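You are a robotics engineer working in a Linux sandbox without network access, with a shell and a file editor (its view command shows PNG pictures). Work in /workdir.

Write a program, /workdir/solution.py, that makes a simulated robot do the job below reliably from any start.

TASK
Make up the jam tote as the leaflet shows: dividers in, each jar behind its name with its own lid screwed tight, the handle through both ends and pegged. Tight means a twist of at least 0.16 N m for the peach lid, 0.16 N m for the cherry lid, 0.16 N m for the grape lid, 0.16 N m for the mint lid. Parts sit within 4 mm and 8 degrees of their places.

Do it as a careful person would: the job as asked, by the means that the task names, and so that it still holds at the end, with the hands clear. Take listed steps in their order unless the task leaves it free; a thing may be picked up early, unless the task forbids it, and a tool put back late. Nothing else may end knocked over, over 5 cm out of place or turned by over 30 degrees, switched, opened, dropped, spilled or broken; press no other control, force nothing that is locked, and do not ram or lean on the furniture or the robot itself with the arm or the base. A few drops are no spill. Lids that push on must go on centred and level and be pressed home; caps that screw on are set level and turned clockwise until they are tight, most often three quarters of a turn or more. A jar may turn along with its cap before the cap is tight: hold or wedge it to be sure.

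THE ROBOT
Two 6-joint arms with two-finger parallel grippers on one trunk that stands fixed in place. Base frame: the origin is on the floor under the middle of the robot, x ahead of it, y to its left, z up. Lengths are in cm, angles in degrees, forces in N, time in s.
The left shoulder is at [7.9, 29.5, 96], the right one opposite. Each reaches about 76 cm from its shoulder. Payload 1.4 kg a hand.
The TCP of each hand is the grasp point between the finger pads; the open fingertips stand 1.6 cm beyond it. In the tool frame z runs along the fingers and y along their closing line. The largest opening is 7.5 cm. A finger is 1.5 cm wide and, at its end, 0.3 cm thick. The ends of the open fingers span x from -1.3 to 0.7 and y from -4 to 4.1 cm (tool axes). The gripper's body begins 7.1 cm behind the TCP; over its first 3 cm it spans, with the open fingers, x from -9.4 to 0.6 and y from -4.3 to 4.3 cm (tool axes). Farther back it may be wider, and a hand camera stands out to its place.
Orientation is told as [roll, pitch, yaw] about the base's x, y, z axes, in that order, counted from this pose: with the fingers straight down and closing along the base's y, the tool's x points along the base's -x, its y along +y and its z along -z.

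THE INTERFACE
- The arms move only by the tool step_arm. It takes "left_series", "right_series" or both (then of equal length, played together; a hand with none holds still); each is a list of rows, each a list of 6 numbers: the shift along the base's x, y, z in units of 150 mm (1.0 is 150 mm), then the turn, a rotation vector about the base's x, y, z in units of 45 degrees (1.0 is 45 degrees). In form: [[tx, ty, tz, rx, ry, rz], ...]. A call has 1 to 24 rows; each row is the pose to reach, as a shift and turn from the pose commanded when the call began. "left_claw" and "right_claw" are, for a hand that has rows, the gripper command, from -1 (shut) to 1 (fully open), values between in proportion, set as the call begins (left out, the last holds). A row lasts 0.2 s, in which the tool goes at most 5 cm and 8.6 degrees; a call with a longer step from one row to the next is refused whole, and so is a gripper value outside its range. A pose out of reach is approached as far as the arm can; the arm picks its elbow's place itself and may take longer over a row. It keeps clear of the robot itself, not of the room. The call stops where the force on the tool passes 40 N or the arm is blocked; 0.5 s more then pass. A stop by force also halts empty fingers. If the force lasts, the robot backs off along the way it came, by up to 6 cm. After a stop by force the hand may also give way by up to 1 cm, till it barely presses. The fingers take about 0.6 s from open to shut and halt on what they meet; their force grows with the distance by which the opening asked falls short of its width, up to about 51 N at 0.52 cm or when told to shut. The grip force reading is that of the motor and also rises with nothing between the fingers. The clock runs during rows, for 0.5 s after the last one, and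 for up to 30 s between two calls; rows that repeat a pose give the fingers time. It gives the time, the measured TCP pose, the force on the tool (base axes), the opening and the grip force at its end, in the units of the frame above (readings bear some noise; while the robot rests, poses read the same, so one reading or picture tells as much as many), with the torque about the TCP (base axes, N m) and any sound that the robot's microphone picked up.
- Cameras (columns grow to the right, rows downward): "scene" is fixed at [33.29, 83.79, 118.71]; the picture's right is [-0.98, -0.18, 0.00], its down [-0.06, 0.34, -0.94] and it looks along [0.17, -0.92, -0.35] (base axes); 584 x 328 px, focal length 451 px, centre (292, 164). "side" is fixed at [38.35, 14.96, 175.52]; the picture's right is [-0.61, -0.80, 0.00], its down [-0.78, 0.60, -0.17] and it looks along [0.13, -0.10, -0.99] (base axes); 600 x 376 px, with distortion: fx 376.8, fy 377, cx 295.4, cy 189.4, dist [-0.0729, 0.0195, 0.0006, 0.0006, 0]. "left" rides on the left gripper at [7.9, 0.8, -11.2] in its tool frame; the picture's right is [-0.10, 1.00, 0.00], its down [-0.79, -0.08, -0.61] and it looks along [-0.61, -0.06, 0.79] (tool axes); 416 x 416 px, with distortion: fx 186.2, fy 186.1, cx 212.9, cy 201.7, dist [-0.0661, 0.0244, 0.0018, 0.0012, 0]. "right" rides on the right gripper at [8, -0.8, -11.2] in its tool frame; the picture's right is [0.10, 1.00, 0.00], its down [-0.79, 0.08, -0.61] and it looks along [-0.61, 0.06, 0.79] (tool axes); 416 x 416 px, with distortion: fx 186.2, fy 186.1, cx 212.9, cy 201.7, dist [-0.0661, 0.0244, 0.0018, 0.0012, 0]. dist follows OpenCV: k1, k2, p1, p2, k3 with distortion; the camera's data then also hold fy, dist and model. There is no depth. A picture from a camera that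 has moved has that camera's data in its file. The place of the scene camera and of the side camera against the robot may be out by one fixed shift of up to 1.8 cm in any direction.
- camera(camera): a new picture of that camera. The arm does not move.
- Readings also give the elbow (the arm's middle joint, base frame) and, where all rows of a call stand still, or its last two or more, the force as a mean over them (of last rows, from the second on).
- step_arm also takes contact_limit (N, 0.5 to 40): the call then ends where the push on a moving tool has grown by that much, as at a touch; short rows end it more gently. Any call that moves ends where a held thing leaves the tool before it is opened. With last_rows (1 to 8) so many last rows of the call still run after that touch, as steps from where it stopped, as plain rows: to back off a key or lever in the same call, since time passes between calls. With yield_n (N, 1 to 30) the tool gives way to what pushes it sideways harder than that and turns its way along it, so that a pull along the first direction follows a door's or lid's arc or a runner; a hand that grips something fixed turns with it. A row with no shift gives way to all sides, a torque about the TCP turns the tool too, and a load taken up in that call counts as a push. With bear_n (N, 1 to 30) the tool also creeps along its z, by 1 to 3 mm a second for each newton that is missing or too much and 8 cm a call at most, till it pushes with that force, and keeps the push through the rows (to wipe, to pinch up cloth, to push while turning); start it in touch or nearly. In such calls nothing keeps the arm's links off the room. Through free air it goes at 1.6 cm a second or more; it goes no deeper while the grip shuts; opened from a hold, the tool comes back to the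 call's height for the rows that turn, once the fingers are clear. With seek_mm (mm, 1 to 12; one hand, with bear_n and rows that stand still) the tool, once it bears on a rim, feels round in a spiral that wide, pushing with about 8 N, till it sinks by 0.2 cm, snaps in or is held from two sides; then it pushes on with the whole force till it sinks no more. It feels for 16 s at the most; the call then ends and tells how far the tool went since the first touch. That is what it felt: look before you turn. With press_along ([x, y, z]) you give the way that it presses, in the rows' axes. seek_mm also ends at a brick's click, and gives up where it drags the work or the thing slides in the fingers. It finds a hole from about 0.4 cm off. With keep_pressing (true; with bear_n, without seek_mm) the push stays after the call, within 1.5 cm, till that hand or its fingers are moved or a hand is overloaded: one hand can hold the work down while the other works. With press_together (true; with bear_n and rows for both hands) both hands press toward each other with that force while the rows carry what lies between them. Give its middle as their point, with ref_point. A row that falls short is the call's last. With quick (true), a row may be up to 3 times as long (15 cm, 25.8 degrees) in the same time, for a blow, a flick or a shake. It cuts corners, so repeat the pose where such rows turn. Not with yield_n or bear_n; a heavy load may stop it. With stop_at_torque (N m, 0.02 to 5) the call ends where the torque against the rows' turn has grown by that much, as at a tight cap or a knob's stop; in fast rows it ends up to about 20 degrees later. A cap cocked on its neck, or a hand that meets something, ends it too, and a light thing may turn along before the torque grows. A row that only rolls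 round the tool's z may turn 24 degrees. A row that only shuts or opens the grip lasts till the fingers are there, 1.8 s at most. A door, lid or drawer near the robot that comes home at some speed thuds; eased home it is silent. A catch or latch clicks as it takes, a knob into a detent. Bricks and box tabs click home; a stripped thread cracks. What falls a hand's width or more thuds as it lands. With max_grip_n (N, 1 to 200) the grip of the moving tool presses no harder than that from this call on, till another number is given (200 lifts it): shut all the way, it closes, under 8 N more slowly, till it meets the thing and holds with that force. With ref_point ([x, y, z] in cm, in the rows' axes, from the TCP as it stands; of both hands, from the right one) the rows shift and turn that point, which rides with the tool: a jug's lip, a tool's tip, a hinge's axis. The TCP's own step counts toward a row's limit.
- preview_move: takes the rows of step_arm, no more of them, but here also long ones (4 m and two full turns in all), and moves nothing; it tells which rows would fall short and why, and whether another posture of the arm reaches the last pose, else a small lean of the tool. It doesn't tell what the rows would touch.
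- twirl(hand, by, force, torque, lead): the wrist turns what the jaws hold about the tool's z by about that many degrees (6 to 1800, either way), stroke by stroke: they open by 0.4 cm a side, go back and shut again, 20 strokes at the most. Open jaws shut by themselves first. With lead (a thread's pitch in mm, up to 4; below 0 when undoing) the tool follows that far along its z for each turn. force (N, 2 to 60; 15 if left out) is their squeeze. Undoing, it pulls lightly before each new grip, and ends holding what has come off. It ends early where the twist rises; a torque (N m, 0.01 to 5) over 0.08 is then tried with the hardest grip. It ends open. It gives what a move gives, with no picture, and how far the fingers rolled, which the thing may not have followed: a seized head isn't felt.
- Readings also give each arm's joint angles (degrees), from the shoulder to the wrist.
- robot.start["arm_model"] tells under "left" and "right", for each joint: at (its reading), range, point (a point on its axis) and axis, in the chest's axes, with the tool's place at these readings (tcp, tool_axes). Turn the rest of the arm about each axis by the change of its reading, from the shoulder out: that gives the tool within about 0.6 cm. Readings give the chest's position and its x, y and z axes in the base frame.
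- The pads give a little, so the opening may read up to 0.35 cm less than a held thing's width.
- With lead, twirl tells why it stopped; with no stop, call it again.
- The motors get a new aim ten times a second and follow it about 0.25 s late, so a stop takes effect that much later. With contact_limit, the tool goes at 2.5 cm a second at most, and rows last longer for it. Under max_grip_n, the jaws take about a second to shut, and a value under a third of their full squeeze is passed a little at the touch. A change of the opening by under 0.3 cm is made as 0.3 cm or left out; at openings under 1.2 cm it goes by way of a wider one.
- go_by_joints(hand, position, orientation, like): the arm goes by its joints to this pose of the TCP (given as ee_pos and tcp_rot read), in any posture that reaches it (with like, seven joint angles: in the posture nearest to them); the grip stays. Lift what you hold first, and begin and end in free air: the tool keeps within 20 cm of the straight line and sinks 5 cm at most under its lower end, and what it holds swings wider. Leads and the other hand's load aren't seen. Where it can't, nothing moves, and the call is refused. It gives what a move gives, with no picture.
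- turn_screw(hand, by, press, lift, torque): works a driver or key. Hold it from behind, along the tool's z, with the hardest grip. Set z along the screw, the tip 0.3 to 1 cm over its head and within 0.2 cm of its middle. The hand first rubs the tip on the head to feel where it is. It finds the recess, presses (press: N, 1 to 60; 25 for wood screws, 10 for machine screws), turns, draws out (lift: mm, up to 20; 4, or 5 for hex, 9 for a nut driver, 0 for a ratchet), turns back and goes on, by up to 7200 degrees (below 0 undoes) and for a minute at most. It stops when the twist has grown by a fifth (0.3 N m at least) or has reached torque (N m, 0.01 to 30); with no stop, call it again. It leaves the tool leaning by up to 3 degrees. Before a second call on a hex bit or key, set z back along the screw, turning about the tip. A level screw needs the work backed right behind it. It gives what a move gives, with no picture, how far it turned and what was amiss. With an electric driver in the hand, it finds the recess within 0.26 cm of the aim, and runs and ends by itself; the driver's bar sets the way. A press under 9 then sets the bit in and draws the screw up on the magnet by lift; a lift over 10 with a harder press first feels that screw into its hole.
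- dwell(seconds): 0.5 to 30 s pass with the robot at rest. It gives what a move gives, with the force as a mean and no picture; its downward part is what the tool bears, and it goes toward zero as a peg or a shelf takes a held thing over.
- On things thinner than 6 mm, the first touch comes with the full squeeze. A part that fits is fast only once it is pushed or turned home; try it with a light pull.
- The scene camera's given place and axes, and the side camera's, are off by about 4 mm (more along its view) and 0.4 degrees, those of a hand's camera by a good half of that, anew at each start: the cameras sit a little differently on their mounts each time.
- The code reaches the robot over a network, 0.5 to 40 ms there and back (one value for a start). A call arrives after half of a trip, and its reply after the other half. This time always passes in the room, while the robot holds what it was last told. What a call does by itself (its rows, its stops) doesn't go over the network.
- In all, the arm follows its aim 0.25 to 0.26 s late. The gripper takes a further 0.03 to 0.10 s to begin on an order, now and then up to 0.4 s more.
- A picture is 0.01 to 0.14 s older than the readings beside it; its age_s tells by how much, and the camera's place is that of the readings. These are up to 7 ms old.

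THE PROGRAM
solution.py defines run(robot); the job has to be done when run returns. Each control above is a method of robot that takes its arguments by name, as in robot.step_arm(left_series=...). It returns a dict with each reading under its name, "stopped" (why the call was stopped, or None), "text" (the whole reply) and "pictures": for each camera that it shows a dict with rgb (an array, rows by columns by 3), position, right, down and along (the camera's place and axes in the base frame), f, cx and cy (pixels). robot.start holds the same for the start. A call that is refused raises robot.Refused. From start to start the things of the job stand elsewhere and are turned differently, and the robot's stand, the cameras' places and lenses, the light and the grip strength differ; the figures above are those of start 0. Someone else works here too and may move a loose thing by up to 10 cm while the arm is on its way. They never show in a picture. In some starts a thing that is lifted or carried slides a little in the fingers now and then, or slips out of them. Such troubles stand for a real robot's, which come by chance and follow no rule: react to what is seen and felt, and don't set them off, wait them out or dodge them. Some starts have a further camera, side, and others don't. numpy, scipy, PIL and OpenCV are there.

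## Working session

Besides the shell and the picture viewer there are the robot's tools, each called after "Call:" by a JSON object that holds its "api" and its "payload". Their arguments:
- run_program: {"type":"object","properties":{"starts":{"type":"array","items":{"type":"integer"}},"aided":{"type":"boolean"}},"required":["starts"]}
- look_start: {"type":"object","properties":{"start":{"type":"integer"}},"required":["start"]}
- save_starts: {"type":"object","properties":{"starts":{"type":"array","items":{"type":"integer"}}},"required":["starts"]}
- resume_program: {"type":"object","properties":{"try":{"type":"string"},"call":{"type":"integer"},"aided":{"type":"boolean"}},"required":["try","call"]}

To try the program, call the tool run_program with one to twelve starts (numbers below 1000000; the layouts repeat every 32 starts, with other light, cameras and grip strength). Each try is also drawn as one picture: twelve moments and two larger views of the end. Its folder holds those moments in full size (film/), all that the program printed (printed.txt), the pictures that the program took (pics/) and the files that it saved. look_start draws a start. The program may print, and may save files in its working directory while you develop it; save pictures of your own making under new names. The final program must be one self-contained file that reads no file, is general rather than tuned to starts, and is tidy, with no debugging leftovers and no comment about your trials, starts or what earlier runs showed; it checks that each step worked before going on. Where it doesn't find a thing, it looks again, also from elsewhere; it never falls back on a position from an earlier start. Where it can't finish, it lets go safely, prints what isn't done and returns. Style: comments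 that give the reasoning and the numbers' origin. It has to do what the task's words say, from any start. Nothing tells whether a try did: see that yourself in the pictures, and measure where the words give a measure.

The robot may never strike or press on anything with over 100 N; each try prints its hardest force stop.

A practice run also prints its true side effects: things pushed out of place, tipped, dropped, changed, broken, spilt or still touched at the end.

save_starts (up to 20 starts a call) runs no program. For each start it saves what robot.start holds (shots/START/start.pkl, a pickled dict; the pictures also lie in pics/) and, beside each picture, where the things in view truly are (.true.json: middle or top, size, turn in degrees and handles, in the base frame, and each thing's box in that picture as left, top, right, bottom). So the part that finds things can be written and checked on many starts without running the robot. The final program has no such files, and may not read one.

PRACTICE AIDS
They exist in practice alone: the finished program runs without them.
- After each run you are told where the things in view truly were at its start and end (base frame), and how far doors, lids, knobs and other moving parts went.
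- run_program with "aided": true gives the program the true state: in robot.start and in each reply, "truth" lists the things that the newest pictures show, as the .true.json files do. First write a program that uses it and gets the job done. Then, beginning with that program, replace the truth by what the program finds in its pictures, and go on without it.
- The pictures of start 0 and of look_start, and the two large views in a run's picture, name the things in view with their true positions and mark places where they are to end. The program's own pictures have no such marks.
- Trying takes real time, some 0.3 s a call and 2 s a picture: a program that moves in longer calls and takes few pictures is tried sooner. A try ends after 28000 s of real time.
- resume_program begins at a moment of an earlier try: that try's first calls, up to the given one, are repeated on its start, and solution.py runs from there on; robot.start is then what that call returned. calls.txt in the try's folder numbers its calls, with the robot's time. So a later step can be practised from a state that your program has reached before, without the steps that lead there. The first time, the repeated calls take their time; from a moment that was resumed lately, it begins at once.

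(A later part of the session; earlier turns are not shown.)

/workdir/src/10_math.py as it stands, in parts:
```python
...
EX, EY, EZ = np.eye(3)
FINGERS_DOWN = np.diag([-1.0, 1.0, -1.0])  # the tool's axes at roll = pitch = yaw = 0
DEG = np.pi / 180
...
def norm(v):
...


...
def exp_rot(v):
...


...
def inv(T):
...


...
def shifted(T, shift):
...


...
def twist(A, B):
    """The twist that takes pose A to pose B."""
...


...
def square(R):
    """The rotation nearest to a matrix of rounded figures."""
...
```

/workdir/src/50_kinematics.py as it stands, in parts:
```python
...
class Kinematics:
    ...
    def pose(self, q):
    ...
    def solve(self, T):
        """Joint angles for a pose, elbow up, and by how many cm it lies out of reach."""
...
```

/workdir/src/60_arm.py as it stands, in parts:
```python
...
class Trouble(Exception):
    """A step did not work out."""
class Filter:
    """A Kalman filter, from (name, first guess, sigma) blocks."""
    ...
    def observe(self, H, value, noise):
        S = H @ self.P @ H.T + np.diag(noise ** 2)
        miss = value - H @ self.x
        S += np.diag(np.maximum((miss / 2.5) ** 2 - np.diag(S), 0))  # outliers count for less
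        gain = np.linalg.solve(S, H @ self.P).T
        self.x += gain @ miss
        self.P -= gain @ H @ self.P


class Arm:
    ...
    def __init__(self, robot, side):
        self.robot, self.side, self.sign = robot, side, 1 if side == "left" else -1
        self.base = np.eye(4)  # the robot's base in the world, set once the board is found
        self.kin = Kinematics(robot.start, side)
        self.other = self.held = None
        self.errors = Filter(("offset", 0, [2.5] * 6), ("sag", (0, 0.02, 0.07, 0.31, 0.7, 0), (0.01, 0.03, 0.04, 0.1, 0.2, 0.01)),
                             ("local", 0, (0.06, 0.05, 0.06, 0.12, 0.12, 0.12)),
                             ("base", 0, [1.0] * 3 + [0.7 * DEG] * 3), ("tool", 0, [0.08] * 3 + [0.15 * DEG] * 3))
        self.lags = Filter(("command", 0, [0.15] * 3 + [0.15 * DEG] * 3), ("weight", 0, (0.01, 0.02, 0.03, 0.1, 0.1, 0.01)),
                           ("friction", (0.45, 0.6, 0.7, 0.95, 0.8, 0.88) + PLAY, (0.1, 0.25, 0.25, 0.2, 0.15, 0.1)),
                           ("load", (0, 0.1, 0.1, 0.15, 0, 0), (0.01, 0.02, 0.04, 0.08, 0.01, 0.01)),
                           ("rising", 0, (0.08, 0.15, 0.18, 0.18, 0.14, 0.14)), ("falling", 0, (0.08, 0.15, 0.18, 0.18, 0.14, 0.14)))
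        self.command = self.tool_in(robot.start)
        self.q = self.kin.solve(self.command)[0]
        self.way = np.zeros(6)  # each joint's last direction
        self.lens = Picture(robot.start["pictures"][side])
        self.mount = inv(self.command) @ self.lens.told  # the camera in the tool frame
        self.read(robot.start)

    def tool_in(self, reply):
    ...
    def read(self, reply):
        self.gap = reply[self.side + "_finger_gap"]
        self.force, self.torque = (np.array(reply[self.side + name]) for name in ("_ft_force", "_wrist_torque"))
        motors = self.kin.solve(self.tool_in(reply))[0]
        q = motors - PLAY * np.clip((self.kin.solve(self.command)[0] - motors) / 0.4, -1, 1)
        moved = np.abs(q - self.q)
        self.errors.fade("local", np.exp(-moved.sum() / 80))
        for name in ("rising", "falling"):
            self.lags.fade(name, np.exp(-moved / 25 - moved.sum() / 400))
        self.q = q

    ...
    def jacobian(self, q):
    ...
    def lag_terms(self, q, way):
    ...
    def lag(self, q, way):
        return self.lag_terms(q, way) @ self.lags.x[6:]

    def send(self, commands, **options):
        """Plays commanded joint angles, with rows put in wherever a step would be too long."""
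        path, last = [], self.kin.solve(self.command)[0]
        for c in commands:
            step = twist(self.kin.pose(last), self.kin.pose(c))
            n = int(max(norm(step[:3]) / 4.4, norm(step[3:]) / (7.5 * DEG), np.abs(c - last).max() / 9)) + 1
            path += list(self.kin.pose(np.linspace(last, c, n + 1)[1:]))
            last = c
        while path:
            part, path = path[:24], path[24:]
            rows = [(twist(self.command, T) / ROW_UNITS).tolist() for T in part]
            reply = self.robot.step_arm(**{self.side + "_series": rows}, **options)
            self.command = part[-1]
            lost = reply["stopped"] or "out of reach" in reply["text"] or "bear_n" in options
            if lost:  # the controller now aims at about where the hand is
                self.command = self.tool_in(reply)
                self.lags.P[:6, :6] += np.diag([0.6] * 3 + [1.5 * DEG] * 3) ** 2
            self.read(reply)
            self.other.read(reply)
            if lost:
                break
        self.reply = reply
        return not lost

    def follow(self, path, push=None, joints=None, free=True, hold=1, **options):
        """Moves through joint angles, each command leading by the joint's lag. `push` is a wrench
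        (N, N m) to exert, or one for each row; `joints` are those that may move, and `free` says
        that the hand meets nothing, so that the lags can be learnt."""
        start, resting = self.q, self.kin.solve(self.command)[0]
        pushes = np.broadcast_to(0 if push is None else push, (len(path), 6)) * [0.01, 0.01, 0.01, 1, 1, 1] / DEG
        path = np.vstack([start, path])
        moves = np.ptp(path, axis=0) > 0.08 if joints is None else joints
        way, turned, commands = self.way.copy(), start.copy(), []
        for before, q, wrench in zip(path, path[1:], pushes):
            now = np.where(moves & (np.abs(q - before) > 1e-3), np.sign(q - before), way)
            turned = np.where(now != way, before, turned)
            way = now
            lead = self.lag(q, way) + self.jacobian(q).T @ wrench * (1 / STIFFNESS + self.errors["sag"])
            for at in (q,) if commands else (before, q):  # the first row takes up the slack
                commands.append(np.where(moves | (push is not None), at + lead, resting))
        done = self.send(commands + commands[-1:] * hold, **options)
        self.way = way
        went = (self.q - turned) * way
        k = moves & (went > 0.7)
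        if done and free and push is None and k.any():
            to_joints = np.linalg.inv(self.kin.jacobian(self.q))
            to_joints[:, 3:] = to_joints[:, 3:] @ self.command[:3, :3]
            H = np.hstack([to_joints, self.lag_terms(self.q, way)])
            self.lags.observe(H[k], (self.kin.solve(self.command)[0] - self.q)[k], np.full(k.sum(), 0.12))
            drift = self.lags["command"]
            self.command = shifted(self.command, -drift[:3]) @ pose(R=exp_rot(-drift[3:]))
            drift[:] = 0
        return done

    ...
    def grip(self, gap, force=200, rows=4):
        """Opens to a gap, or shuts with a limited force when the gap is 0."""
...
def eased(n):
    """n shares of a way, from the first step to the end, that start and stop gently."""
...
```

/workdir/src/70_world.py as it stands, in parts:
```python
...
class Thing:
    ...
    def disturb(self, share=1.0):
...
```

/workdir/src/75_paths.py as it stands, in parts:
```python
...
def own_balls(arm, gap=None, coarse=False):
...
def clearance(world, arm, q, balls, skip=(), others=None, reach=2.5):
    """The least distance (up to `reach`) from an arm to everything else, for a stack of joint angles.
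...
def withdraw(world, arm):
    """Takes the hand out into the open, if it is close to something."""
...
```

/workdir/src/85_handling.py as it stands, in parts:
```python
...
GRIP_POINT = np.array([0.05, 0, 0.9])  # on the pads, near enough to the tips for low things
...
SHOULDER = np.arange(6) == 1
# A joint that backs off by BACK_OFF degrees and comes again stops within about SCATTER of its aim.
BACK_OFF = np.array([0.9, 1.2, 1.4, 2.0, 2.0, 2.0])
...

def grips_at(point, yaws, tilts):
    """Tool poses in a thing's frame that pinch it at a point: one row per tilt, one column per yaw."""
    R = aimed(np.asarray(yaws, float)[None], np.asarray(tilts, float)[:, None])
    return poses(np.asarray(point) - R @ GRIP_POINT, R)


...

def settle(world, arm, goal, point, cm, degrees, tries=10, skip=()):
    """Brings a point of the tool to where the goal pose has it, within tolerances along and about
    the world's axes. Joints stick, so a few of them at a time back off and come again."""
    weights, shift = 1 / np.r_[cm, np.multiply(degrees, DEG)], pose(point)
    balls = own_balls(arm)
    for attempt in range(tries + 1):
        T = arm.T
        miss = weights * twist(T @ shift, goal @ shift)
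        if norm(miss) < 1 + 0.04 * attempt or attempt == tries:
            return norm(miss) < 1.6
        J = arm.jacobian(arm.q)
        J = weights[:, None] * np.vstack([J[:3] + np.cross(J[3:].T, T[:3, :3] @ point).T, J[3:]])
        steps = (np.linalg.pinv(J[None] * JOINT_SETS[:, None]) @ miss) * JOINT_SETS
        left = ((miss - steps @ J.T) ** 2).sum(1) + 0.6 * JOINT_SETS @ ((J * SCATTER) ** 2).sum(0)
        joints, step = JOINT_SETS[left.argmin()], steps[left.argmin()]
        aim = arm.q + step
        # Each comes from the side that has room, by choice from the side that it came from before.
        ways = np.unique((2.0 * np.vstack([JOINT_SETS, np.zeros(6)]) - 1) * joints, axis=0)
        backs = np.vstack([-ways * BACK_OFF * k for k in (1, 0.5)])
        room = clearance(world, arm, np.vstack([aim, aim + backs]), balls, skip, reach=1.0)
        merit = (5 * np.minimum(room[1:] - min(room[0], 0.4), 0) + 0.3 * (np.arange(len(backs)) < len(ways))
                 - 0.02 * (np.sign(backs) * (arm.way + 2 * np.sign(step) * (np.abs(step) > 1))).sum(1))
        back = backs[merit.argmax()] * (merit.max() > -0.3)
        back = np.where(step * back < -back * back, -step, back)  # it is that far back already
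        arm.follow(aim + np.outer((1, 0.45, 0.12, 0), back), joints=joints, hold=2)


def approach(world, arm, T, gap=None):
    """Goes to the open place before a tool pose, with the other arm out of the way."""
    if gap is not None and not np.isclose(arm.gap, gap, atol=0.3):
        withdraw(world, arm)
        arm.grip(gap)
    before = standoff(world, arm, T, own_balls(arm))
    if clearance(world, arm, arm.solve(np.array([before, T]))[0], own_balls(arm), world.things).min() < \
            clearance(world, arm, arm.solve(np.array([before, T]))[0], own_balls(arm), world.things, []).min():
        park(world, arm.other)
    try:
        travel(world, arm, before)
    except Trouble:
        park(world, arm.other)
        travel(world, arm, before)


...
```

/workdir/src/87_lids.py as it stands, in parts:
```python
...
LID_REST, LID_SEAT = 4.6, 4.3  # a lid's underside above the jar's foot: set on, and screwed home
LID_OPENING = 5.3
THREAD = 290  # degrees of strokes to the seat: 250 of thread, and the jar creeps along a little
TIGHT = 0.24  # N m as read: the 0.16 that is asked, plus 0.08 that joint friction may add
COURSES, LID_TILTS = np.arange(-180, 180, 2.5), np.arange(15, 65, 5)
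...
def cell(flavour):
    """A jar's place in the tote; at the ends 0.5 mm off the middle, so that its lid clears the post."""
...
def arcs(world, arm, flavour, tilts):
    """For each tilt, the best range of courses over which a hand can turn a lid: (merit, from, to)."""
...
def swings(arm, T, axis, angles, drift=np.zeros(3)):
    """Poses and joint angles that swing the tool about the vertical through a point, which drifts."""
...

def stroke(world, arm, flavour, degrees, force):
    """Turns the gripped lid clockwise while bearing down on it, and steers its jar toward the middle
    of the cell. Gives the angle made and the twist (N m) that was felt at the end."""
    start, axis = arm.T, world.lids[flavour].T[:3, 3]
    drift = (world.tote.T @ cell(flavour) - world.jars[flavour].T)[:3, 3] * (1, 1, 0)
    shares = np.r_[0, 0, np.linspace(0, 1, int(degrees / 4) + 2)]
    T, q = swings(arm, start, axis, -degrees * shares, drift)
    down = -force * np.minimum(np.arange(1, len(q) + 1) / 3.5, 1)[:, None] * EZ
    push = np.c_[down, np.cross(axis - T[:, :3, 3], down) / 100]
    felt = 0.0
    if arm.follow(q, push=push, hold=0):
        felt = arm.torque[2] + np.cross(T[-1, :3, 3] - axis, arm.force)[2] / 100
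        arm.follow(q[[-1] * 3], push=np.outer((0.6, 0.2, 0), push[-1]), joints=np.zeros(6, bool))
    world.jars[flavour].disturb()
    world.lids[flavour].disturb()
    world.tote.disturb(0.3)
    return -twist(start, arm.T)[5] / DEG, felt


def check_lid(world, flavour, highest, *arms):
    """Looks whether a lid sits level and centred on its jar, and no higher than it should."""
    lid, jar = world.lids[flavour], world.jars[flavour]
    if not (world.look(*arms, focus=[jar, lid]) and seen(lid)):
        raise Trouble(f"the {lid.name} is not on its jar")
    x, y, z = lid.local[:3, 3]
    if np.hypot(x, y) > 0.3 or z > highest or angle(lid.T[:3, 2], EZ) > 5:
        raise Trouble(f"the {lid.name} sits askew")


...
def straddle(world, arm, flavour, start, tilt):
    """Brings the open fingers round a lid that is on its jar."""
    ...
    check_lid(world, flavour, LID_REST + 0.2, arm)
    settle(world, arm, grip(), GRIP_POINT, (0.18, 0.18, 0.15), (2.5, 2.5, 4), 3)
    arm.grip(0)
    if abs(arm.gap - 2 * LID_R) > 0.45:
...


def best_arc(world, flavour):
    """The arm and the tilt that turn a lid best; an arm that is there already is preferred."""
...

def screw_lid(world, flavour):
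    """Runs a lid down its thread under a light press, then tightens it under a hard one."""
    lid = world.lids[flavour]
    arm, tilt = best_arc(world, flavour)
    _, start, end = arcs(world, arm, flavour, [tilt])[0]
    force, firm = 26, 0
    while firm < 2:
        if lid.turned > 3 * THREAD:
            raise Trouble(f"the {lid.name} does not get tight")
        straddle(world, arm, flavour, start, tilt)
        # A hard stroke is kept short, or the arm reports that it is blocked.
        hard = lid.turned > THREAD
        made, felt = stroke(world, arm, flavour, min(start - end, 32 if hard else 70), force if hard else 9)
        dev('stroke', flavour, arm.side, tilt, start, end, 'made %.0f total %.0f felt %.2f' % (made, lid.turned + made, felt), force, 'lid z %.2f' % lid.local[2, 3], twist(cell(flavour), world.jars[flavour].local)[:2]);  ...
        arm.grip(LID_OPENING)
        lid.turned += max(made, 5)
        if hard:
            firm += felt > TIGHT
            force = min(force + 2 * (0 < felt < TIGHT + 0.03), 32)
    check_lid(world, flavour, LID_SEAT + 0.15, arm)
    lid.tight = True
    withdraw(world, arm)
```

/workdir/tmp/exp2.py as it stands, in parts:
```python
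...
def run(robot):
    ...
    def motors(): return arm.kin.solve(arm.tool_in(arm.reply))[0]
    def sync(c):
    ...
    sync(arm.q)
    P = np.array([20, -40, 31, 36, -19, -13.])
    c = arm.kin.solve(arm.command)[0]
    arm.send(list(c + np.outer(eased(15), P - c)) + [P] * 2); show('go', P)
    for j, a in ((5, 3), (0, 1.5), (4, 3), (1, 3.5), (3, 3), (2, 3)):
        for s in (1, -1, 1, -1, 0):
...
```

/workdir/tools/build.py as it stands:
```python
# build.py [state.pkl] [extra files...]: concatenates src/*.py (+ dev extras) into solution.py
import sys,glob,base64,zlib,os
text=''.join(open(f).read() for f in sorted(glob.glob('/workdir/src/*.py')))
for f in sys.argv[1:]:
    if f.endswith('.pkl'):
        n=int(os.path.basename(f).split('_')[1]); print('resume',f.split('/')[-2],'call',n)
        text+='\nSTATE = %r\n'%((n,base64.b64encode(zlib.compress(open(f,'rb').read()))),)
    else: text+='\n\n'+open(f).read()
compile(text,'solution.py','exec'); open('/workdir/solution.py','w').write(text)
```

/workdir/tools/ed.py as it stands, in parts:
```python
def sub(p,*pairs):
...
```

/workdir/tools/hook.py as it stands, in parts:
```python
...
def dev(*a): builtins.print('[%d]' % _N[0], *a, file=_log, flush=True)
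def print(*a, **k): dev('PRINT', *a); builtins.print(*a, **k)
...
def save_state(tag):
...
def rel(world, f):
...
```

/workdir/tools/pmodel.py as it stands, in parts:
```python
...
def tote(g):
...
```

```bash
cd /workdir && python3 - <<'E'
s = open('tmp/exp2.py').read()
s = s[:s.index("    for j, a in ((5, 3)")] + '''
    rd = lambda: np.array(arm.reply['right_joint angles'])[[0, 1, 3, 4, 5, 6]]
    A = np.array([2, 4, 4, 4, 4, 4.])
    for mode in ('step', 'slow', 'gobj'):
        for name, a in (('j3', A * (np.arange(6) == 2)), ('all', A), ('weak', np.array([0, -3.5, 7, -3.5, 0, 0]))):
            got = {1: [], -1: []}
            for s in (1, -1) * 7:
                c = P + s * a + (0, 0, 4, 0, 0, 0)
                if mode == 'step': arm.send(list(c - s * np.outer((1, .45, .12, 0, 0, 0), a)))
                elif mode == 'slow': arm.send(list(c - s * np.outer(np.r_[np.linspace(1, 0, 14), 0, 0], a)))
                else: sync(c); arm.reply = robot.dwell(seconds=0.8)
                got[s].append(rd() - c * (1, 1, 1, -1 * -1, 1, 1))
            for s in (1, -1): g = np.array(got[s][1:]); print(mode, name, s, 'mean', g.mean(0), 'sd', g.std(0), 'j3', g[:, 2], file=f)
'''
open('tmp/exp3.py', 'w').write(s)
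E
cat src/10_math.py src/20_shapes.py src/30_things.py src/40_vision.py src/50_kinematics.py src/60_arm.py src/85_handling.py tmp/exp3.py > solution.py
```

```text
(no output)
```

Call:
{"api": "run_program", "payload": {"starts": [0]}}

```text
start 0: the program ran to its end; ended at 338 s after 170 calls; force stops 0; side effects: none; picture: runs/027_start0/film.png
truly, at the start (base frame, cm): divider middle [45.5, 13.5, 76.4], turned -90.0 degrees; divider middle [45.5, 8.5, 76.4], turned -90.0 degrees; peach jam jar middle [61.0, 28.5, 77.4], turned -90.0 degrees; cherry jam jar middle [45.0, 28.5, 77.4], turned -90.0 degrees; grape jam jar middle [53.0, 23.0, 77.4], turned -90.0 degrees; mint jam jar middle [67.5, 22.5, 77.4], turned -90.0 degrees; handle bar middle [67.5, 2.0, 76.6], turned -90.0 degrees; handle peg middle [45.5, 2.2, 76.6], turned -90.0 degrees; handle peg middle [45.5, -2.2, 76.6], turned -90.0 degrees; peach lid middle [53.0, -11.0, 75.4], turned -90.0 degrees; cherry lid middle [61.0, -16.5, 75.4], turned -90.0 degrees; grape lid middle [46.4, -9.5, 75.4], turned -173.0 degrees; mint lid middle [45.5, -16.8, 75.4], turned -90.0 degrees; wooden tote middle [56.0, 6.0, 81.1], turned -90.0 degrees; prep board middle [56.0, 6.0, 75.4], turned -90.0 degrees; orange t-shirt middle [61.1, 49.3, 77.2], its own corners (two of the hem, then the upper outer ends) [[61.6, 41.4, 74.1], [60.7, 48.6, 74.1], [70.9, 54.2, 74.1], [53.4, 43.8, 74.1]], the middle of its top edge [63.3, 57.7, 74.5], 21% lying open
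truly, at the end (base frame, cm): divider middle [45.5, 13.5, 76.4], turned -90.0 degrees; divider middle [45.5, 8.5, 76.4], turned -90.0 degrees; peach jam jar middle [61.0, 28.5, 77.4], turned -90.0 degrees; cherry jam jar middle [45.0, 28.5, 77.4], turned -90.0 degrees; grape jam jar middle [53.0, 23.0, 77.4], turned -90.0 degrees; mint jam jar middle [67.5, 22.5, 77.4], turned -90.0 degrees; handle bar middle [67.5, 2.0, 76.6], turned -90.0 degrees; handle peg middle [45.5, 2.2, 76.6], turned -90.0 degrees; handle peg middle [45.5, -2.2, 76.6], turned -90.0 degrees; peach lid middle [53.0, -11.0, 75.4], turned -90.0 degrees; cherry lid middle [61.0, -16.5, 75.4], turned -90.0 degrees; grape lid middle [46.4, -9.5, 75.4], turned -173.0 degrees; mint lid middle [45.5, -16.8, 75.4], turned -90.0 degrees; wooden tote middle [56.0, 6.0, 81.1], turned -90.0 degrees; jam tote leaflet middle [87.5, 0.1, 87.3], turned -99.0 degrees; prep board middle [56.0, 6.0, 75.4], turned -90.0 degrees
```

```bash
cd /workdir && cat runs/027_start0/o.txt
```

```text
go cmd [0. 0. 0. 0. 0. 0.] ik [ 0.52 -1.34  0.56  0.87  1.07  0.52] read [ 20.5  48.7   0.   45.3  23.1  72.  -12.5] [26.41, -22.41, 113.39] 5.6
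step j3 1 mean [  0.22  89.82  13.25 -13.27  90.5    0.42] sd [0.04 0.21 0.57 0.12 0.   0.04] j3 [12.3 13.1 12.8 13.8 13.9 13.6]
step j3 -1 mean [  0.17  89.1   14.63 -13.85  90.52   0.43] sd [0.05 0.15 0.51 0.13 0.04 0.05] j3 [15.4 13.9 15.  14.1 14.6 14.8]
step all 1 mean [ -0.33  88.77  12.87 -14.3   89.38  -0.67] sd [0.07 0.51 0.68 0.52 0.15 0.07] j3 [13.5 13.7 13.  12.8 11.6 12.6]
step all -1 mean [  0.4   92.03  14.72 -12.93  90.85   0.68] sd [0.08 0.24 0.42 0.28 0.14 0.09] j3 [14.7 14.8 14.  14.9 14.5 15.4]
step weak 1 mean [ -0.18  91.93  13.   -13.1   89.4   -0.42] sd [0.04 0.11 0.15 0.06 0.   0.04] j3 [13.1 12.8 13.1 12.8 13.2 13. ]
step weak -1 mean [ -0.17  88.37  15.53 -15.05  89.4   -0.42] sd [0.05 0.22 0.42 0.16 0.   0.04] j3 [16.  16.1 15.  15.2 15.7 15.2]
slow j3 1 mean [ -0.07  91.4   13.22 -13.58  89.43  -0.4 ] sd [0.05 0.12 0.27 0.11 0.05 0.  ] j3 [13.3 13.3 13.1 13.1 12.8 13.7]
slow j3 -1 mean [ -0.1   90.55  14.5  -13.87  89.5   -0.35] sd [0.   0.08 0.47 0.17 0.   0.05] j3 [13.6 14.7 15.  14.5 14.3 14.9]
slow all 1 mean [ -0.38  88.53  13.   -14.43  89.3   -0.73] sd [0.04 0.21 0.34 0.32 0.12 0.11] j3 [12.8 13.4 12.7 13.5 13.  12.6]
slow all -1 mean [  0.43  92.1   14.77 -12.9   90.95   0.73] sd [0.07 0.29 0.21 0.26 0.14 0.07] j3 [14.8 15.  15.  14.5 14.5 14.8]
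slow weak 1 mean [ -0.02  92.28  12.98 -13.02  89.67  -0.55] sd [0.04 0.11 0.21 0.11 0.05 0.05] j3 [12.9 13.  13.  13.1 13.3 12.6]
slow weak -1 mean [  0.    87.88  16.   -15.25  89.68  -0.55] sd [0.   0.24 0.47 0.26 0.04 0.05] j3 [15.8 16.6 15.6 16.3 15.3 16.4]
gobj j3 1 mean [  0.    91.12  13.08 -13.57  89.7   -0.47] sd [0.   0.13 0.23 0.15 0.   0.05] j3 [13.  12.9 13.1 13.2 12.8 13.5]
gobj j3 -1 mean [ -0.02  90.28  14.1  -14.1   89.72  -0.42] sd [0.04 0.16 0.24 0.13 0.04 0.04] j3 [14.4 14.3 14.1 13.9 14.2 13.7]
gobj all 1 mean [  0.05  90.2   13.8  -13.83  89.28  -0.7 ] sd [0.05 0.31 0.51 0.42 0.19 0.06] j3 [14.6 14.  14.  13.1 13.2 13.9]
gobj all -1 mean [ -0.08  90.1   13.87 -13.97  90.9    0.58] sd [0.04 0.22 0.36 0.32 0.16 0.13] j3 [13.9 13.9 14.  14.5 13.5 13.4]
gobj weak 1 mean [ -0.1   92.18  12.52 -12.6   89.4   -0.5 ] sd [0.   0.07 0.09 0.08 0.   0.  ] j3 [12.5 12.6 12.4 12.6 12.6 12.4]
gobj weak -1 mean [ -0.1   88.58  14.75 -14.4   89.43  -0.5 ] sd [0.   0.11 0.05 0.   0.05 0.  ] j3 [14.7 14.7 14.8 14.7 14.8 14.8]
```

```bash
cd /workdir
python3 - <<'E'
s = open('tmp/exp2.py').read()
s = s[:s.index("    P = np.array([20")] + '''
    fr = np.array((0.35, 1.9, 0.95, 0.95, 0.85, 0.65)); mid = np.array((0, -0.3, -0.3, 0.15, 0, 0))
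    weak = np.array([0.9, -2, 4, -2, 2, 2.])
    for P in ([20, -40, 33, 36, -19, -13], [10, -48, 55, 30, 20, 30]):
        P = np.array(P, float); c = arm.kin.solve(arm.command)[0]
        arm.send(list(c + np.outer(eased(15), P - c)) + [P] * 2)
        for name, back in (('weak+', weak), ('weak-', -weak), ('same', BACK_OFF), ('weak/2', weak * (1, .6, .6, .6, 1, 1))):
            for hold, retract in ((2, 0), (2, 1), (0, 1)):
                got, wander, qs = [], [], []
                for k in range(10):
                    w = np.sign(back); lead = mid + w * fr
                    rows = [P - back + mid - w * fr] * 2 + [P - back + lead] + [P - s * back + lead for s in (0.45, 0.12, 0) + (0,) * hold] + [P + mid + 0.3 * w * fr] * retract
                    arm.send(rows); T = arm.tool_in(arm.reply); qs.append(motors() - P)
                    got.append(twist(arm.kin.pose(P), T) * [1, 1, 1, 57.3, 57.3, 57.3])
                    if k % 2:
                        arm.send(rows[-1:] * 7); wander.append(twist(T, arm.tool_in(arm.reply))[:3])
                print(P[2], name, hold, retract, 'mean', np.mean(got, 0)[:3], 'sd', np.std(got, 0), 'qsd', np.std(qs, 0), 'wander', np.sqrt(np.mean(np.square(wander), 0)), file=f)
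'''
open('tmp/exp4.py', 'w').write(s)
E
cat src/10_math.py src/20_shapes.py src/30_things.py src/40_vision.py src/50_kinematics.py src/60_arm.py src/85_handling.py tmp/exp4.py > solution.py
```

```text
(no output)
```

Call:
{"api": "run_program", "payload": {"starts": [0]}}

```text
start 0: the program ran to its end; ended at 777 s after 363 calls; force stops 0; side effects: none; picture: runs/028_start0/film.png
truly, at the start (base frame, cm): divider middle [45.5, 13.5, 76.4], turned -90.0 degrees; divider middle [45.5, 8.5, 76.4], turned -90.0 degrees; peach jam jar middle [61.0, 28.5, 77.4], turned -90.0 degrees; cherry jam jar middle [45.0, 28.5, 77.4], turned -90.0 degrees; grape jam jar middle [53.0, 23.0, 77.4], turned -90.0 degrees; mint jam jar middle [67.5, 22.5, 77.4], turned -90.0 degrees; handle bar middle [67.5, 2.0, 76.6], turned -90.0 degrees; handle peg middle [45.5, 2.2, 76.6], turned -90.0 degrees; handle peg middle [45.5, -2.2, 76.6], turned -90.0 degrees; peach lid middle [53.0, -11.0, 75.4], turned -90.0 degrees; cherry lid middle [61.0, -16.5, 75.4], turned -90.0 degrees; grape lid middle [46.4, -9.5, 75.4], turned -173.0 degrees; mint lid middle [45.5, -16.8, 75.4], turned -90.0 degrees; wooden tote middle [56.0, 6.0, 81.1], turned -90.0 degrees; prep board middle [56.0, 6.0, 75.4], turned -90.0 degrees; orange t-shirt middle [61.1, 49.3, 77.2], its own corners (two of the hem, then the upper outer ends) [[61.6, 41.4, 74.1], [60.7, 48.6, 74.1], [70.9, 54.2, 74.1], [53.4, 43.8, 74.1]], the middle of its top edge [63.3, 57.7, 74.5], 21% lying open
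truly, at the end (base frame, cm): divider middle [45.5, 13.5, 76.4], turned -90.0 degrees; divider middle [45.5, 8.5, 76.4], turned -90.0 degrees; peach jam jar middle [61.0, 28.5, 77.4], turned -90.0 degrees; cherry jam jar middle [45.0, 28.5, 77.4], turned -90.0 degrees; grape jam jar middle [53.0, 23.0, 77.4], turned -90.0 degrees; mint jam jar middle [67.5, 22.5, 77.4], turned -90.0 degrees; handle bar middle [67.5, 2.0, 76.6], turned -90.0 degrees; handle peg middle [45.5, 2.2, 76.6], turned -90.0 degrees; handle peg middle [45.5, -2.2, 76.6], turned -90.0 degrees; peach lid middle [53.0, -11.0, 75.4], turned -90.0 degrees; cherry lid middle [61.0, -16.5, 75.4], turned -90.0 degrees; grape lid middle [46.4, -9.5, 75.4], turned -173.0 degrees; mint lid middle [45.5, -16.8, 75.4], turned -90.0 degrees; jam tote leaflet middle [87.5, 0.1, 87.3], turned -99.0 degrees; wooden tote middle [56.0, 6.0, 81.1], turned -90.0 degrees; prep board middle [56.0, 6.0, 75.4], turned -90.0 degrees
```

```bash
cd /workdir && cat runs/028_start0/o.txt
```

```text
33.0 weak+ 2 0 mean [ 0.05 -0.1  -0.07] sd [0.08 0.05 0.21 0.1  0.32 0.13] qsd [0.05 0.29 0.61 0.37 0.15 0.13] wander [0.01 0.02 0.03]
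33.0 weak+ 2 1 mean [ 0.03 -0.1  -0.07] sd [0.04 0.03 0.23 0.17 0.25 0.05] qsd [0.04 0.25 0.36 0.27 0.09 0.08] wander [0.01 0.   0.01]
33.0 weak+ 0 1 mean [-0.04 -0.14 -0.34] sd [0.07 0.06 0.18 0.1  0.23 0.07] qsd [0.04 0.33 0.56 0.32 0.04 0.07] wander [0.01 0.02 0.02]
33.0 weak- 2 0 mean [-0.08  0.   -0.11] sd [0.06 0.05 0.06 0.08 0.13 0.09] qsd [0.07 0.27 0.52 0.3  0.15 0.07] wander [0.02 0.02 0.01]
33.0 weak- 2 1 mean [-0.05  0.04  0.19] sd [0.06 0.06 0.21 0.11 0.25 0.11] qsd [0.06 0.28 0.44 0.26 0.15 0.09] wander [0.01 0.02 0.03]
33.0 weak- 0 1 mean [-0.02  0.11  0.14] sd [0.08 0.04 0.23 0.1  0.3  0.1 ] qsd [0.05 0.28 0.39 0.29 0.09 0.07] wander [0.01 0.01 0.01]
33.0 same 2 0 mean [-0.01 -0.12 -0.27] sd [0.08 0.04 0.28 0.13 0.35 0.08] qsd [0.06 0.2  0.37 0.22 0.11 0.08] wander [0.02 0.02 0.05]
33.0 same 2 1 mean [-0.07 -0.17 -0.24] sd [0.1  0.1  0.39 0.14 0.54 0.13] qsd [0.11 0.27 0.5  0.3  0.18 0.12] wander [0.01 0.02 0.02]
33.0 same 0 1 mean [ 0.01 -0.14  0.2 ] sd [0.08 0.05 0.19 0.08 0.2  0.07] qsd [0.04 0.36 0.63 0.32 0.08 0.04] wander [0.01 0.01 0.05]
33.0 weak/2 2 0 mean [ 0.09 -0.04  0.03] sd [0.03 0.04 0.05 0.11 0.18 0.1 ] qsd [0.05 0.17 0.4  0.35 0.15 0.16] wander [0.02 0.01 0.01]
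33.0 weak/2 2 1 mean [ 0.06 -0.06 -0.14] sd [0.06 0.06 0.13 0.09 0.2  0.09] qsd [0.07 0.28 0.45 0.31 0.1  0.1 ] wander [0.01 0.01 0.02]
33.0 weak/2 0 1 mean [ 0.04 -0.13 -0.21] sd [0.09 0.05 0.08 0.07 0.11 0.09] qsd [0.07 0.3  0.58 0.35 0.11 0.07] wander [0.01 0.01 0.03]
55.0 weak+ 2 0 mean [0.12 0.03 0.26] sd [0.02 0.05 0.07 0.09 0.09 0.1 ] qsd [0.07 0.07 0.15 0.16 0.14 0.12] wander [0.01 0.02 0.01]
55.0 weak+ 2 1 mean [0.09 0.   0.09] sd [0.03 0.04 0.13 0.07 0.22 0.08] qsd [0.05 0.17 0.25 0.29 0.1  0.09] wander [0.   0.01 0.  ]
55.0 weak+ 0 1 mean [ 0.05 -0.04 -0.05] sd [0.03 0.06 0.12 0.11 0.11 0.06] qsd [0.07 0.12 0.19 0.2  0.09 0.11] wander [0.01 0.01 0.01]
55.0 weak- 2 0 mean [-0.1   0.1  -0.17] sd [0.05 0.04 0.07 0.13 0.15 0.12] qsd [0.06 0.13 0.35 0.35 0.14 0.14] wander [0.02 0.02 0.01]
55.0 weak- 2 1 mean [-0.07  0.11 -0.08] sd [0.04 0.04 0.08 0.04 0.12 0.11] qsd [0.05 0.16 0.3  0.28 0.1  0.12] wander [0.01 0.01 0.03]
55.0 weak- 0 1 mean [-0.09  0.11  0.  ] sd [0.05 0.05 0.11 0.09 0.12 0.04] qsd [0.07 0.11 0.23 0.18 0.11 0.08] wander [0.01 0.01 0.02]
55.0 same 2 0 mean [ 0.01 -0.08 -0.1 ] sd [0.11 0.08 0.19 0.16 0.24 0.14] qsd [0.08 0.17 0.42 0.25 0.19 0.11] wander [0.02 0.01 0.05]
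55.0 same 2 1 mean [-0.05 -0.08 -0.02] sd [0.08 0.05 0.12 0.11 0.26 0.09] qsd [0.07 0.15 0.27 0.3  0.15 0.11] wander [0.01 0.01 0.01]
55.0 same 0 1 mean [ 0.11 -0.06  0.17] sd [0.08 0.05 0.08 0.12 0.17 0.07] qsd [0.06 0.23 0.37 0.27 0.14 0.11] wander [0.02 0.01 0.02]
55.0 weak/2 2 0 mean [ 0.1  -0.03  0.23] sd [0.03 0.06 0.06 0.08 0.09 0.12] qsd [0.07 0.13 0.27 0.25 0.14 0.12] wander [0.01 0.02 0.01]
55.0 weak/2 2 1 mean [ 0.08 -0.01  0.11] sd [0.05 0.05 0.09 0.09 0.14 0.13] qsd [0.05 0.11 0.23 0.21 0.14 0.11] wander [0.01 0.01 0.01]
55.0 weak/2 0 1 mean [ 0.05 -0.04 -0.12] sd [0.04 0.07 0.07 0.08 0.1  0.06] qsd [0.09 0.14 0.21 0.15 0.12 0.08] wander [0.   0.01 0.01]
```

```bash
cd /workdir
cat tools/ed.py && python3 - <<'E'
import sys; sys.path.insert(0, 'tools')
from ed import sub
sub('src/60_arm.py',
'''        S = H @ self.P @ H.T + np.diag(noise ** 2)
''', '''        S = H @ self.P @ H.T + noise
''',
'''        self.lags = Filter(("command", 0, [0.15] * 3 + [0.15 * DEG] * 3), ("weight", 0, (0.01, 0.02, 0.03, 0.1, 0.1, 0.01)),
''', '''        self.lags = Filter(("weight", 0, (0.01, 0.02, 0.03, 0.1, 0.1, 0.01)),
''',
'''        self.way = np.zeros(6)  # each joint's last direction
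''', '''        self.way = np.zeros(6)  # each joint's last direction
        self.adrift = True  # the commanded pose is not known exactly
''',
'''        self.gap = reply[self.side + "_finger_gap"]
''', '''        self.gap, self.angles = reply[self.side + "_finger_gap"], reply[self.side + "_joint angles"]
''',
'''self.lags.x[6:]
''', '''self.lags.x

    def noise(self, q):
        """The covariance with which moving joints miss their aims. The controller's own error is in
        the tool's pose, so a straight elbow magnifies it in the joints."""
        spread = np.linalg.solve(self.kin.jacobian(q), np.diag([0.05] * 3 + [0.09 * DEG] * 3))
        return spread @ spread.T + np.diag([0.04, 0.06, 0.06, 0.08, 0.08, 0.08]) ** 2

    def anchor(self):
        """Rows count from the commanded pose, which no reading tells after a stop. A move by joints
        to where the arm rests makes it known again."""
        command = self.kin.pose(self.q + self.lag(self.q, np.zeros(6)))
        angles = Rotation.from_matrix(command[:3, :3] @ FINGERS_DOWN).as_euler("xyz", degrees=True)
        try:
            self.reply = self.robot.go_by_joints(hand=self.side, position=command[:3, 3].tolist(),
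                                                 orientation=angles.tolist(), like=list(self.angles))
        except self.robot.Refused:
            return
        self.command, self.way, self.adrift = command, np.zeros(6), bool(self.reply["stopped"])
        self.read(self.reply)
''',
'''                self.command = self.tool_in(reply)
                self.lags.P[:6, :6] += np.diag([0.6] * 3 + [1.5 * DEG] * 3) ** 2
''', '''                self.command, self.adrift = self.tool_in(reply), True
''',
''' or "bear_n" in options''', '',
'''        start, resting = self.q, self.kin.solve(self.command)[0]
''', '''        if self.adrift:
            self.anchor()
        start, resting = self.q, self.kin.solve(self.command)[0]
''',
'''        if done and free and push is None and k.any():
            to_joints = np.linalg.inv(self.kin.jacobian(self.q))
            to_joints[:, 3:] = to_joints[:, 3:] @ self.command[:3, :3]
            H = np.hstack([to_joints, self.lag_terms(self.q, way)])
            self.lags.observe(H[k], (self.kin.solve(self.command)[0] - self.q)[k], np.full(k.sum(), 0.12))
            drift = self.lags["command"]
            self.command = shifted(self.command, -drift[:3]) @ pose(R=exp_rot(-drift[3:]))
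            drift[:] = 0
''', '''        if free and push is None and k.any() and not self.adrift:
            self.lags.observe(self.lag_terms(self.q, way)[k], (commands[-1] - self.q)[k], self.noise(self.q)[np.ix_(k, k)])
''')
s = open('src/85_handling.py').read()
a, b = s.index('# A joint that backs off'), s.index('def grips_at')
s = s[:a] + '''# For a small correction joints back off and come again. The three pitch joints do so together, as
# for a pull along the arm, which makes the errors of their aims cancel.
BACK_OFF = np.array([0.6, -1.1, 2.2, -1.1, 1.3, 1.5])
JOINT_SETS = np.array(list(itertools.product((False, True), repeat=4)))[:, [0, 1, 1, 1, 2, 3]]


''' + s[b:]
a, b = s.index('def settle'), s.index('def approach')
s = s[:a] + '''def settle(world, arm, goal, point, cm, degrees, tries=10, skip=()):
    """Brings a point of the tool to where the goal pose has it, within tolerances along and about
    the world's axes. Joints stick, so those that help back off and come again."""
    weights, shift = 1 / np.r_[cm, np.multiply(degrees, DEG)], pose(point)
    balls = own_balls(arm)
    for attempt in range(tries + 1):
        T = arm.T
        miss = weights * twist(T @ shift, goal @ shift)
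        if norm(miss) < 1 + 0.04 * attempt or attempt == tries:
            return norm(miss) < 1.6
        J = arm.jacobian(arm.q)
        J = weights[:, None] * np.vstack([J[:3] + np.cross(J[3:].T, T[:3, :3] @ point).T, J[3:]])
        # The pitch joints stay put only if they last moved together.
        sets = JOINT_SETS[1:] if abs(arm.way[1:4] @ np.sign(BACK_OFF[1:4])) == 3 else JOINT_SETS[JOINT_SETS[:, 1]]
        parts = J * sets[:, None]
        steps = (np.linalg.pinv(parts) @ miss) * sets
        left = ((miss - steps @ J.T) ** 2).sum(1) + 0.6 * (parts @ arm.noise(arm.q) * parts).sum((1, 2))
        joints, step = sets[left.argmin()], steps[left.argmin()]
        aim = arm.q + step
        # Each comes from the side that has room, by choice from the side that it came from before.
        ways = np.unique((2.0 * JOINT_SETS - 1) * joints, axis=0)
        backs = np.vstack([k * (ways * BACK_OFF - 0.3 * SHOULDER * joints) for k in (1, 0.5)])
        room = clearance(world, arm, np.vstack([aim, aim + backs]), balls, skip, reach=1.0)
        merit = (5 * np.minimum(room[1:] - min(room[0], 0.4), 0) + 0.3 * (np.arange(len(backs)) < len(ways))
                 - 0.02 * (np.sign(backs) * (arm.way + 2 * np.sign(step) * (np.abs(step) > 1))).sum(1))
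        back = backs[merit.argmax()] * (merit.max() > -0.3)
        arm.follow(aim + np.outer((1, 1, 0.45, 0.12, 0), back), joints=joints, hold=2)


''' + s[b:]
open('src/85_handling.py', 'w').write(s)
E
```

```text
def sub(p,*pairs):
    s=open('/workdir/'+p).read()
    for a,b in zip(pairs[::2],pairs[1::2]):
        assert s.count(a)==1,(p,a,s.count(a)); s=s.replace(a,b)
    open('/workdir/'+p,'w').write(s)
```

```bash
cd /workdir && python3 - <<'E'
s = open('src/87_lids.py').read()
a, b = s.index('def stroke'), s.index('def check_lid')
s = s[:a] + '''def stroke(world, arm, flavour, degrees, force, drift=np.zeros(3)):
    """Turns the gripped lid clockwise while bearing down on it, and steers it by `drift`. Gives the
    angle made and the twist (N m) felt at the end. A hard press eases to STILL_PRESS by then, since
    an arm that rests under more reports that it is blocked."""
    start, axis = arm.T, world.lids[flavour].T[:3, 3]
    shares = np.linspace(0, 1, int(max(degrees / 4, force / 2)) + 3)
    T, q = swings(arm, start, axis, -degrees * shares, drift)
    down = -np.outer(np.interp(shares, (0, 0.25, 0.75, 1), (4, force, force, min(force, STILL_PRESS))), EZ)
    push = np.c_[down, np.cross(axis - T[:, :3, 3], down) / 100]
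    felt = 0.0
    if arm.follow(q, push=push, hold=0):
        felt = arm.torque[2] + np.cross(T[-1, :3, 3] - axis, arm.force)[2] / 100
        dev('F', arm.force, arm.torque)
        arm.follow(q[[-1] * 3], push=np.outer((0.6, 0.2, 0), push[-1]), joints=np.zeros(6, bool))
    world.jars[flavour].disturb()
    world.lids[flavour].disturb()
    world.tote.disturb(0.3)
    return -twist(start, arm.T)[5] / DEG, felt


''' + s[b:]
s = s.replace("TIGHT = 0.24", "STILL_PRESS = 15\nTIGHT = 0.24")
s = s.replace("settle(world, arm, grip(), GRIP_POINT, (0.18, 0.18, 0.15), (2.5, 2.5, 4), 3)\n", "if not settle(world, arm, grip(), GRIP_POINT, (0.25, 0.25, 0.2), (3, 3, 5), 4):\n        raise Trouble(f\"the fingers do not get round the {lid.name}\")\n")
a = s.index('def screw_lid')
s = s[:a] + '''def screw_lid(world, flavour):
    """Runs a lid down its thread under a light press, then tightens it under a hard one."""
    lid, jar = world.lids[flavour], world.jars[flavour]
    arm, tilt = best_arc(world, flavour)
    _, start, end = arcs(world, arm, flavour, [tilt])[0]
    force, firm, bias = 24, 0, np.zeros(3)
    while firm < 4:
        if lid.turned > 3 * THREAD:
            raise Trouble(f"the {lid.name} does not get tight")
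        straddle(world, arm, flavour, start, tilt)
        off = (world.tote.T @ cell(flavour) - jar.T)[:3, 3] * (1, 1, 0)
        bias = np.clip(bias + 0.4 * off, -0.6, 0.6)
        hard = lid.turned > THREAD
        made, felt = stroke(world, arm, flavour, min(start - end, 40 if hard else 70), force if hard else 9, off + bias)
        dev('stroke', flavour, arm.side, tilt, start, end, 'made %.0f total %.0f felt %.2f' % (made, lid.turned + made, felt), force, 'lid z %.2f' % lid.local[2, 3], 'off', off[:2], bias[:2]); rel(world, flavour)
        arm.grip(LID_OPENING)
        lid.turned += max(made, 5)
        firm += hard
        if not hard and lid.turned > THREAD: save_state('seat')
    check_lid(world, flavour, LID_SEAT + 0.15, arm); rel(world, flavour)
    lid.tight = True
    withdraw(world, arm)
'''
open('src/87_lids.py', 'w').write(s)
E
python3 tools/build.py tools/hook.py
```

```text
(no output)
```

Call:
{"api": "run_program", "payload": {"starts": [0], "aided": true}}

```text
start 0: the program ran to its end; ended at 504 s after 273 calls; force stops 0; side effects: w jam peach lid is still touched; picture: runs/029_start0/film.png
truly, at the start (base frame, cm): divider middle [45.5, 13.5, 76.4], turned -90.0 degrees; divider middle [45.5, 8.5, 76.4], turned -90.0 degrees; peach jam jar middle [61.0, 28.5, 77.4], turned -90.0 degrees; cherry jam jar middle [45.0, 28.5, 77.4], turned -90.0 degrees; grape jam jar middle [53.0, 23.0, 77.4], turned -90.0 degrees; mint jam jar middle [67.5, 22.5, 77.4], turned -90.0 degrees; handle bar middle [67.5, 2.0, 76.6], turned -90.0 degrees; handle peg middle [45.5, 2.2, 76.6], turned -90.0 degrees; handle peg middle [45.5, -2.2, 76.6], turned -90.0 degrees; peach lid middle [53.0, -11.0, 75.4], turned -90.0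 degrees; cherry lid middle [61.0, -16.5, 75.4], turned -90.0 degrees; grape lid middle [46.4, -9.5, 75.4], turned -173.0 degrees; mint lid middle [45.5, -16.8, 75.4], turned -90.0 degrees; wooden tote middle [56.0, 6.0, 81.1], turned -90.0 degrees; prep board middle [56.0, 6.0, 75.4], turned -90.0 degrees; orange t-shirt middle [61.1, 49.3, 77.2], its own corners (two of the hem, then the upper outer ends) [[61.6, 41.4, 74.1], [60.7, 48.6, 74.1], [70.9, 54.2, 74.1], [53.4, 43.8, 74.1]], the middle of its top edge [63.3, 57.7, 74.5], 21% lying open
truly, at the end (base frame, cm): divider middle [55.8, 11.4, 77.0], turned -90.0 degrees; divider middle [55.8, 0.9, 77.0], turned -90.0 degrees; peach jam jar middle [55.5, 14.3, 78.0], turned 157.0 degrees; cherry jam jar middle [55.8, 8.8, 78.0], turned -135.0 degrees; grape jam jar middle [55.7, 3.5, 78.0], turned -133.0 degrees; mint jam jar middle [55.6, -1.6, 78.0], turned -135.0 degrees; handle bar middle [67.5, 2.0, 76.6], turned -90.0 degrees; handle peg middle [45.5, 2.2, 76.6], turned -90.0 degrees; handle peg middle [45.5, -2.2, 76.6], turned -90.0 degrees; peach lid middle [55.5, 14.3, 80.7], turned -39.0 degrees; cherry lid middle [61.0, -16.5, 75.4], turned -90.0 degrees; grape lid middle [46.4, -9.5, 75.4], turned -173.0 degrees; mint lid middle [45.5, -16.8, 75.4], turned -90.0 degrees; wooden tote middle [55.8, 6.2, 81.1], turned -90.0 degrees; prep board middle [56.0, 6.0, 75.4], turned -90.0 degrees; orange t-shirt middle [61.1, 49.3, 77.2], its own corners (two of the hem, then the upper outer ends) [[61.6, 41.4, 74.1], [60.7, 48.6, 74.1], [70.9, 54.2, 74.1], [53.4, 43.8, 74.1]], the middle of its top edge [63.3, 57.7, 74.5], 21% lying open
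divider True [-0.08 -0.01  0.04  0.13  0.31  0.03] (0.9179788074848871, 15)
divider True [ 0.01 -0.05 -0.03  0.2  -0.29  0.05] (0.7156597628066588, 47)
peach jar True [-0.18  0.1   0.05 -0.54  0.33 -0.09] (0.5844420290760545, 53)
mint jar True [-0.2   0.26 -0.02 -0.02  0.38  0.18] (0.6941508022286399, 70)
grape jar True [-0.02  0.04 -0.02  0.17  0.1   0.07] (0.42467630611881413, 93)
cherry jar True [-0.04 -0.03 -0.01  0.01  0.53  0.02] (0.6444645221335611, 73)
e(world, arm, flavour, start - end, 6)[0]
                 ~~~~~~^^^^^^^^^^^^^^^^^^^^^^^^^^^^^^^^^^^^^
  File "solution.py", line 1765, in stroke
    T, q = swings(arm, start, axis, -degrees * shares, drift)
           ~~~~~~^^^^^^^^^^^^^^^^^^^^^^^^^^^^^^^^^^^^^^^^^^^^
  File "solution.py", line 1755, in swings
    raise Trouble("a turn is out of reach")
<run_path>.Trouble: a turn is out of reach
```

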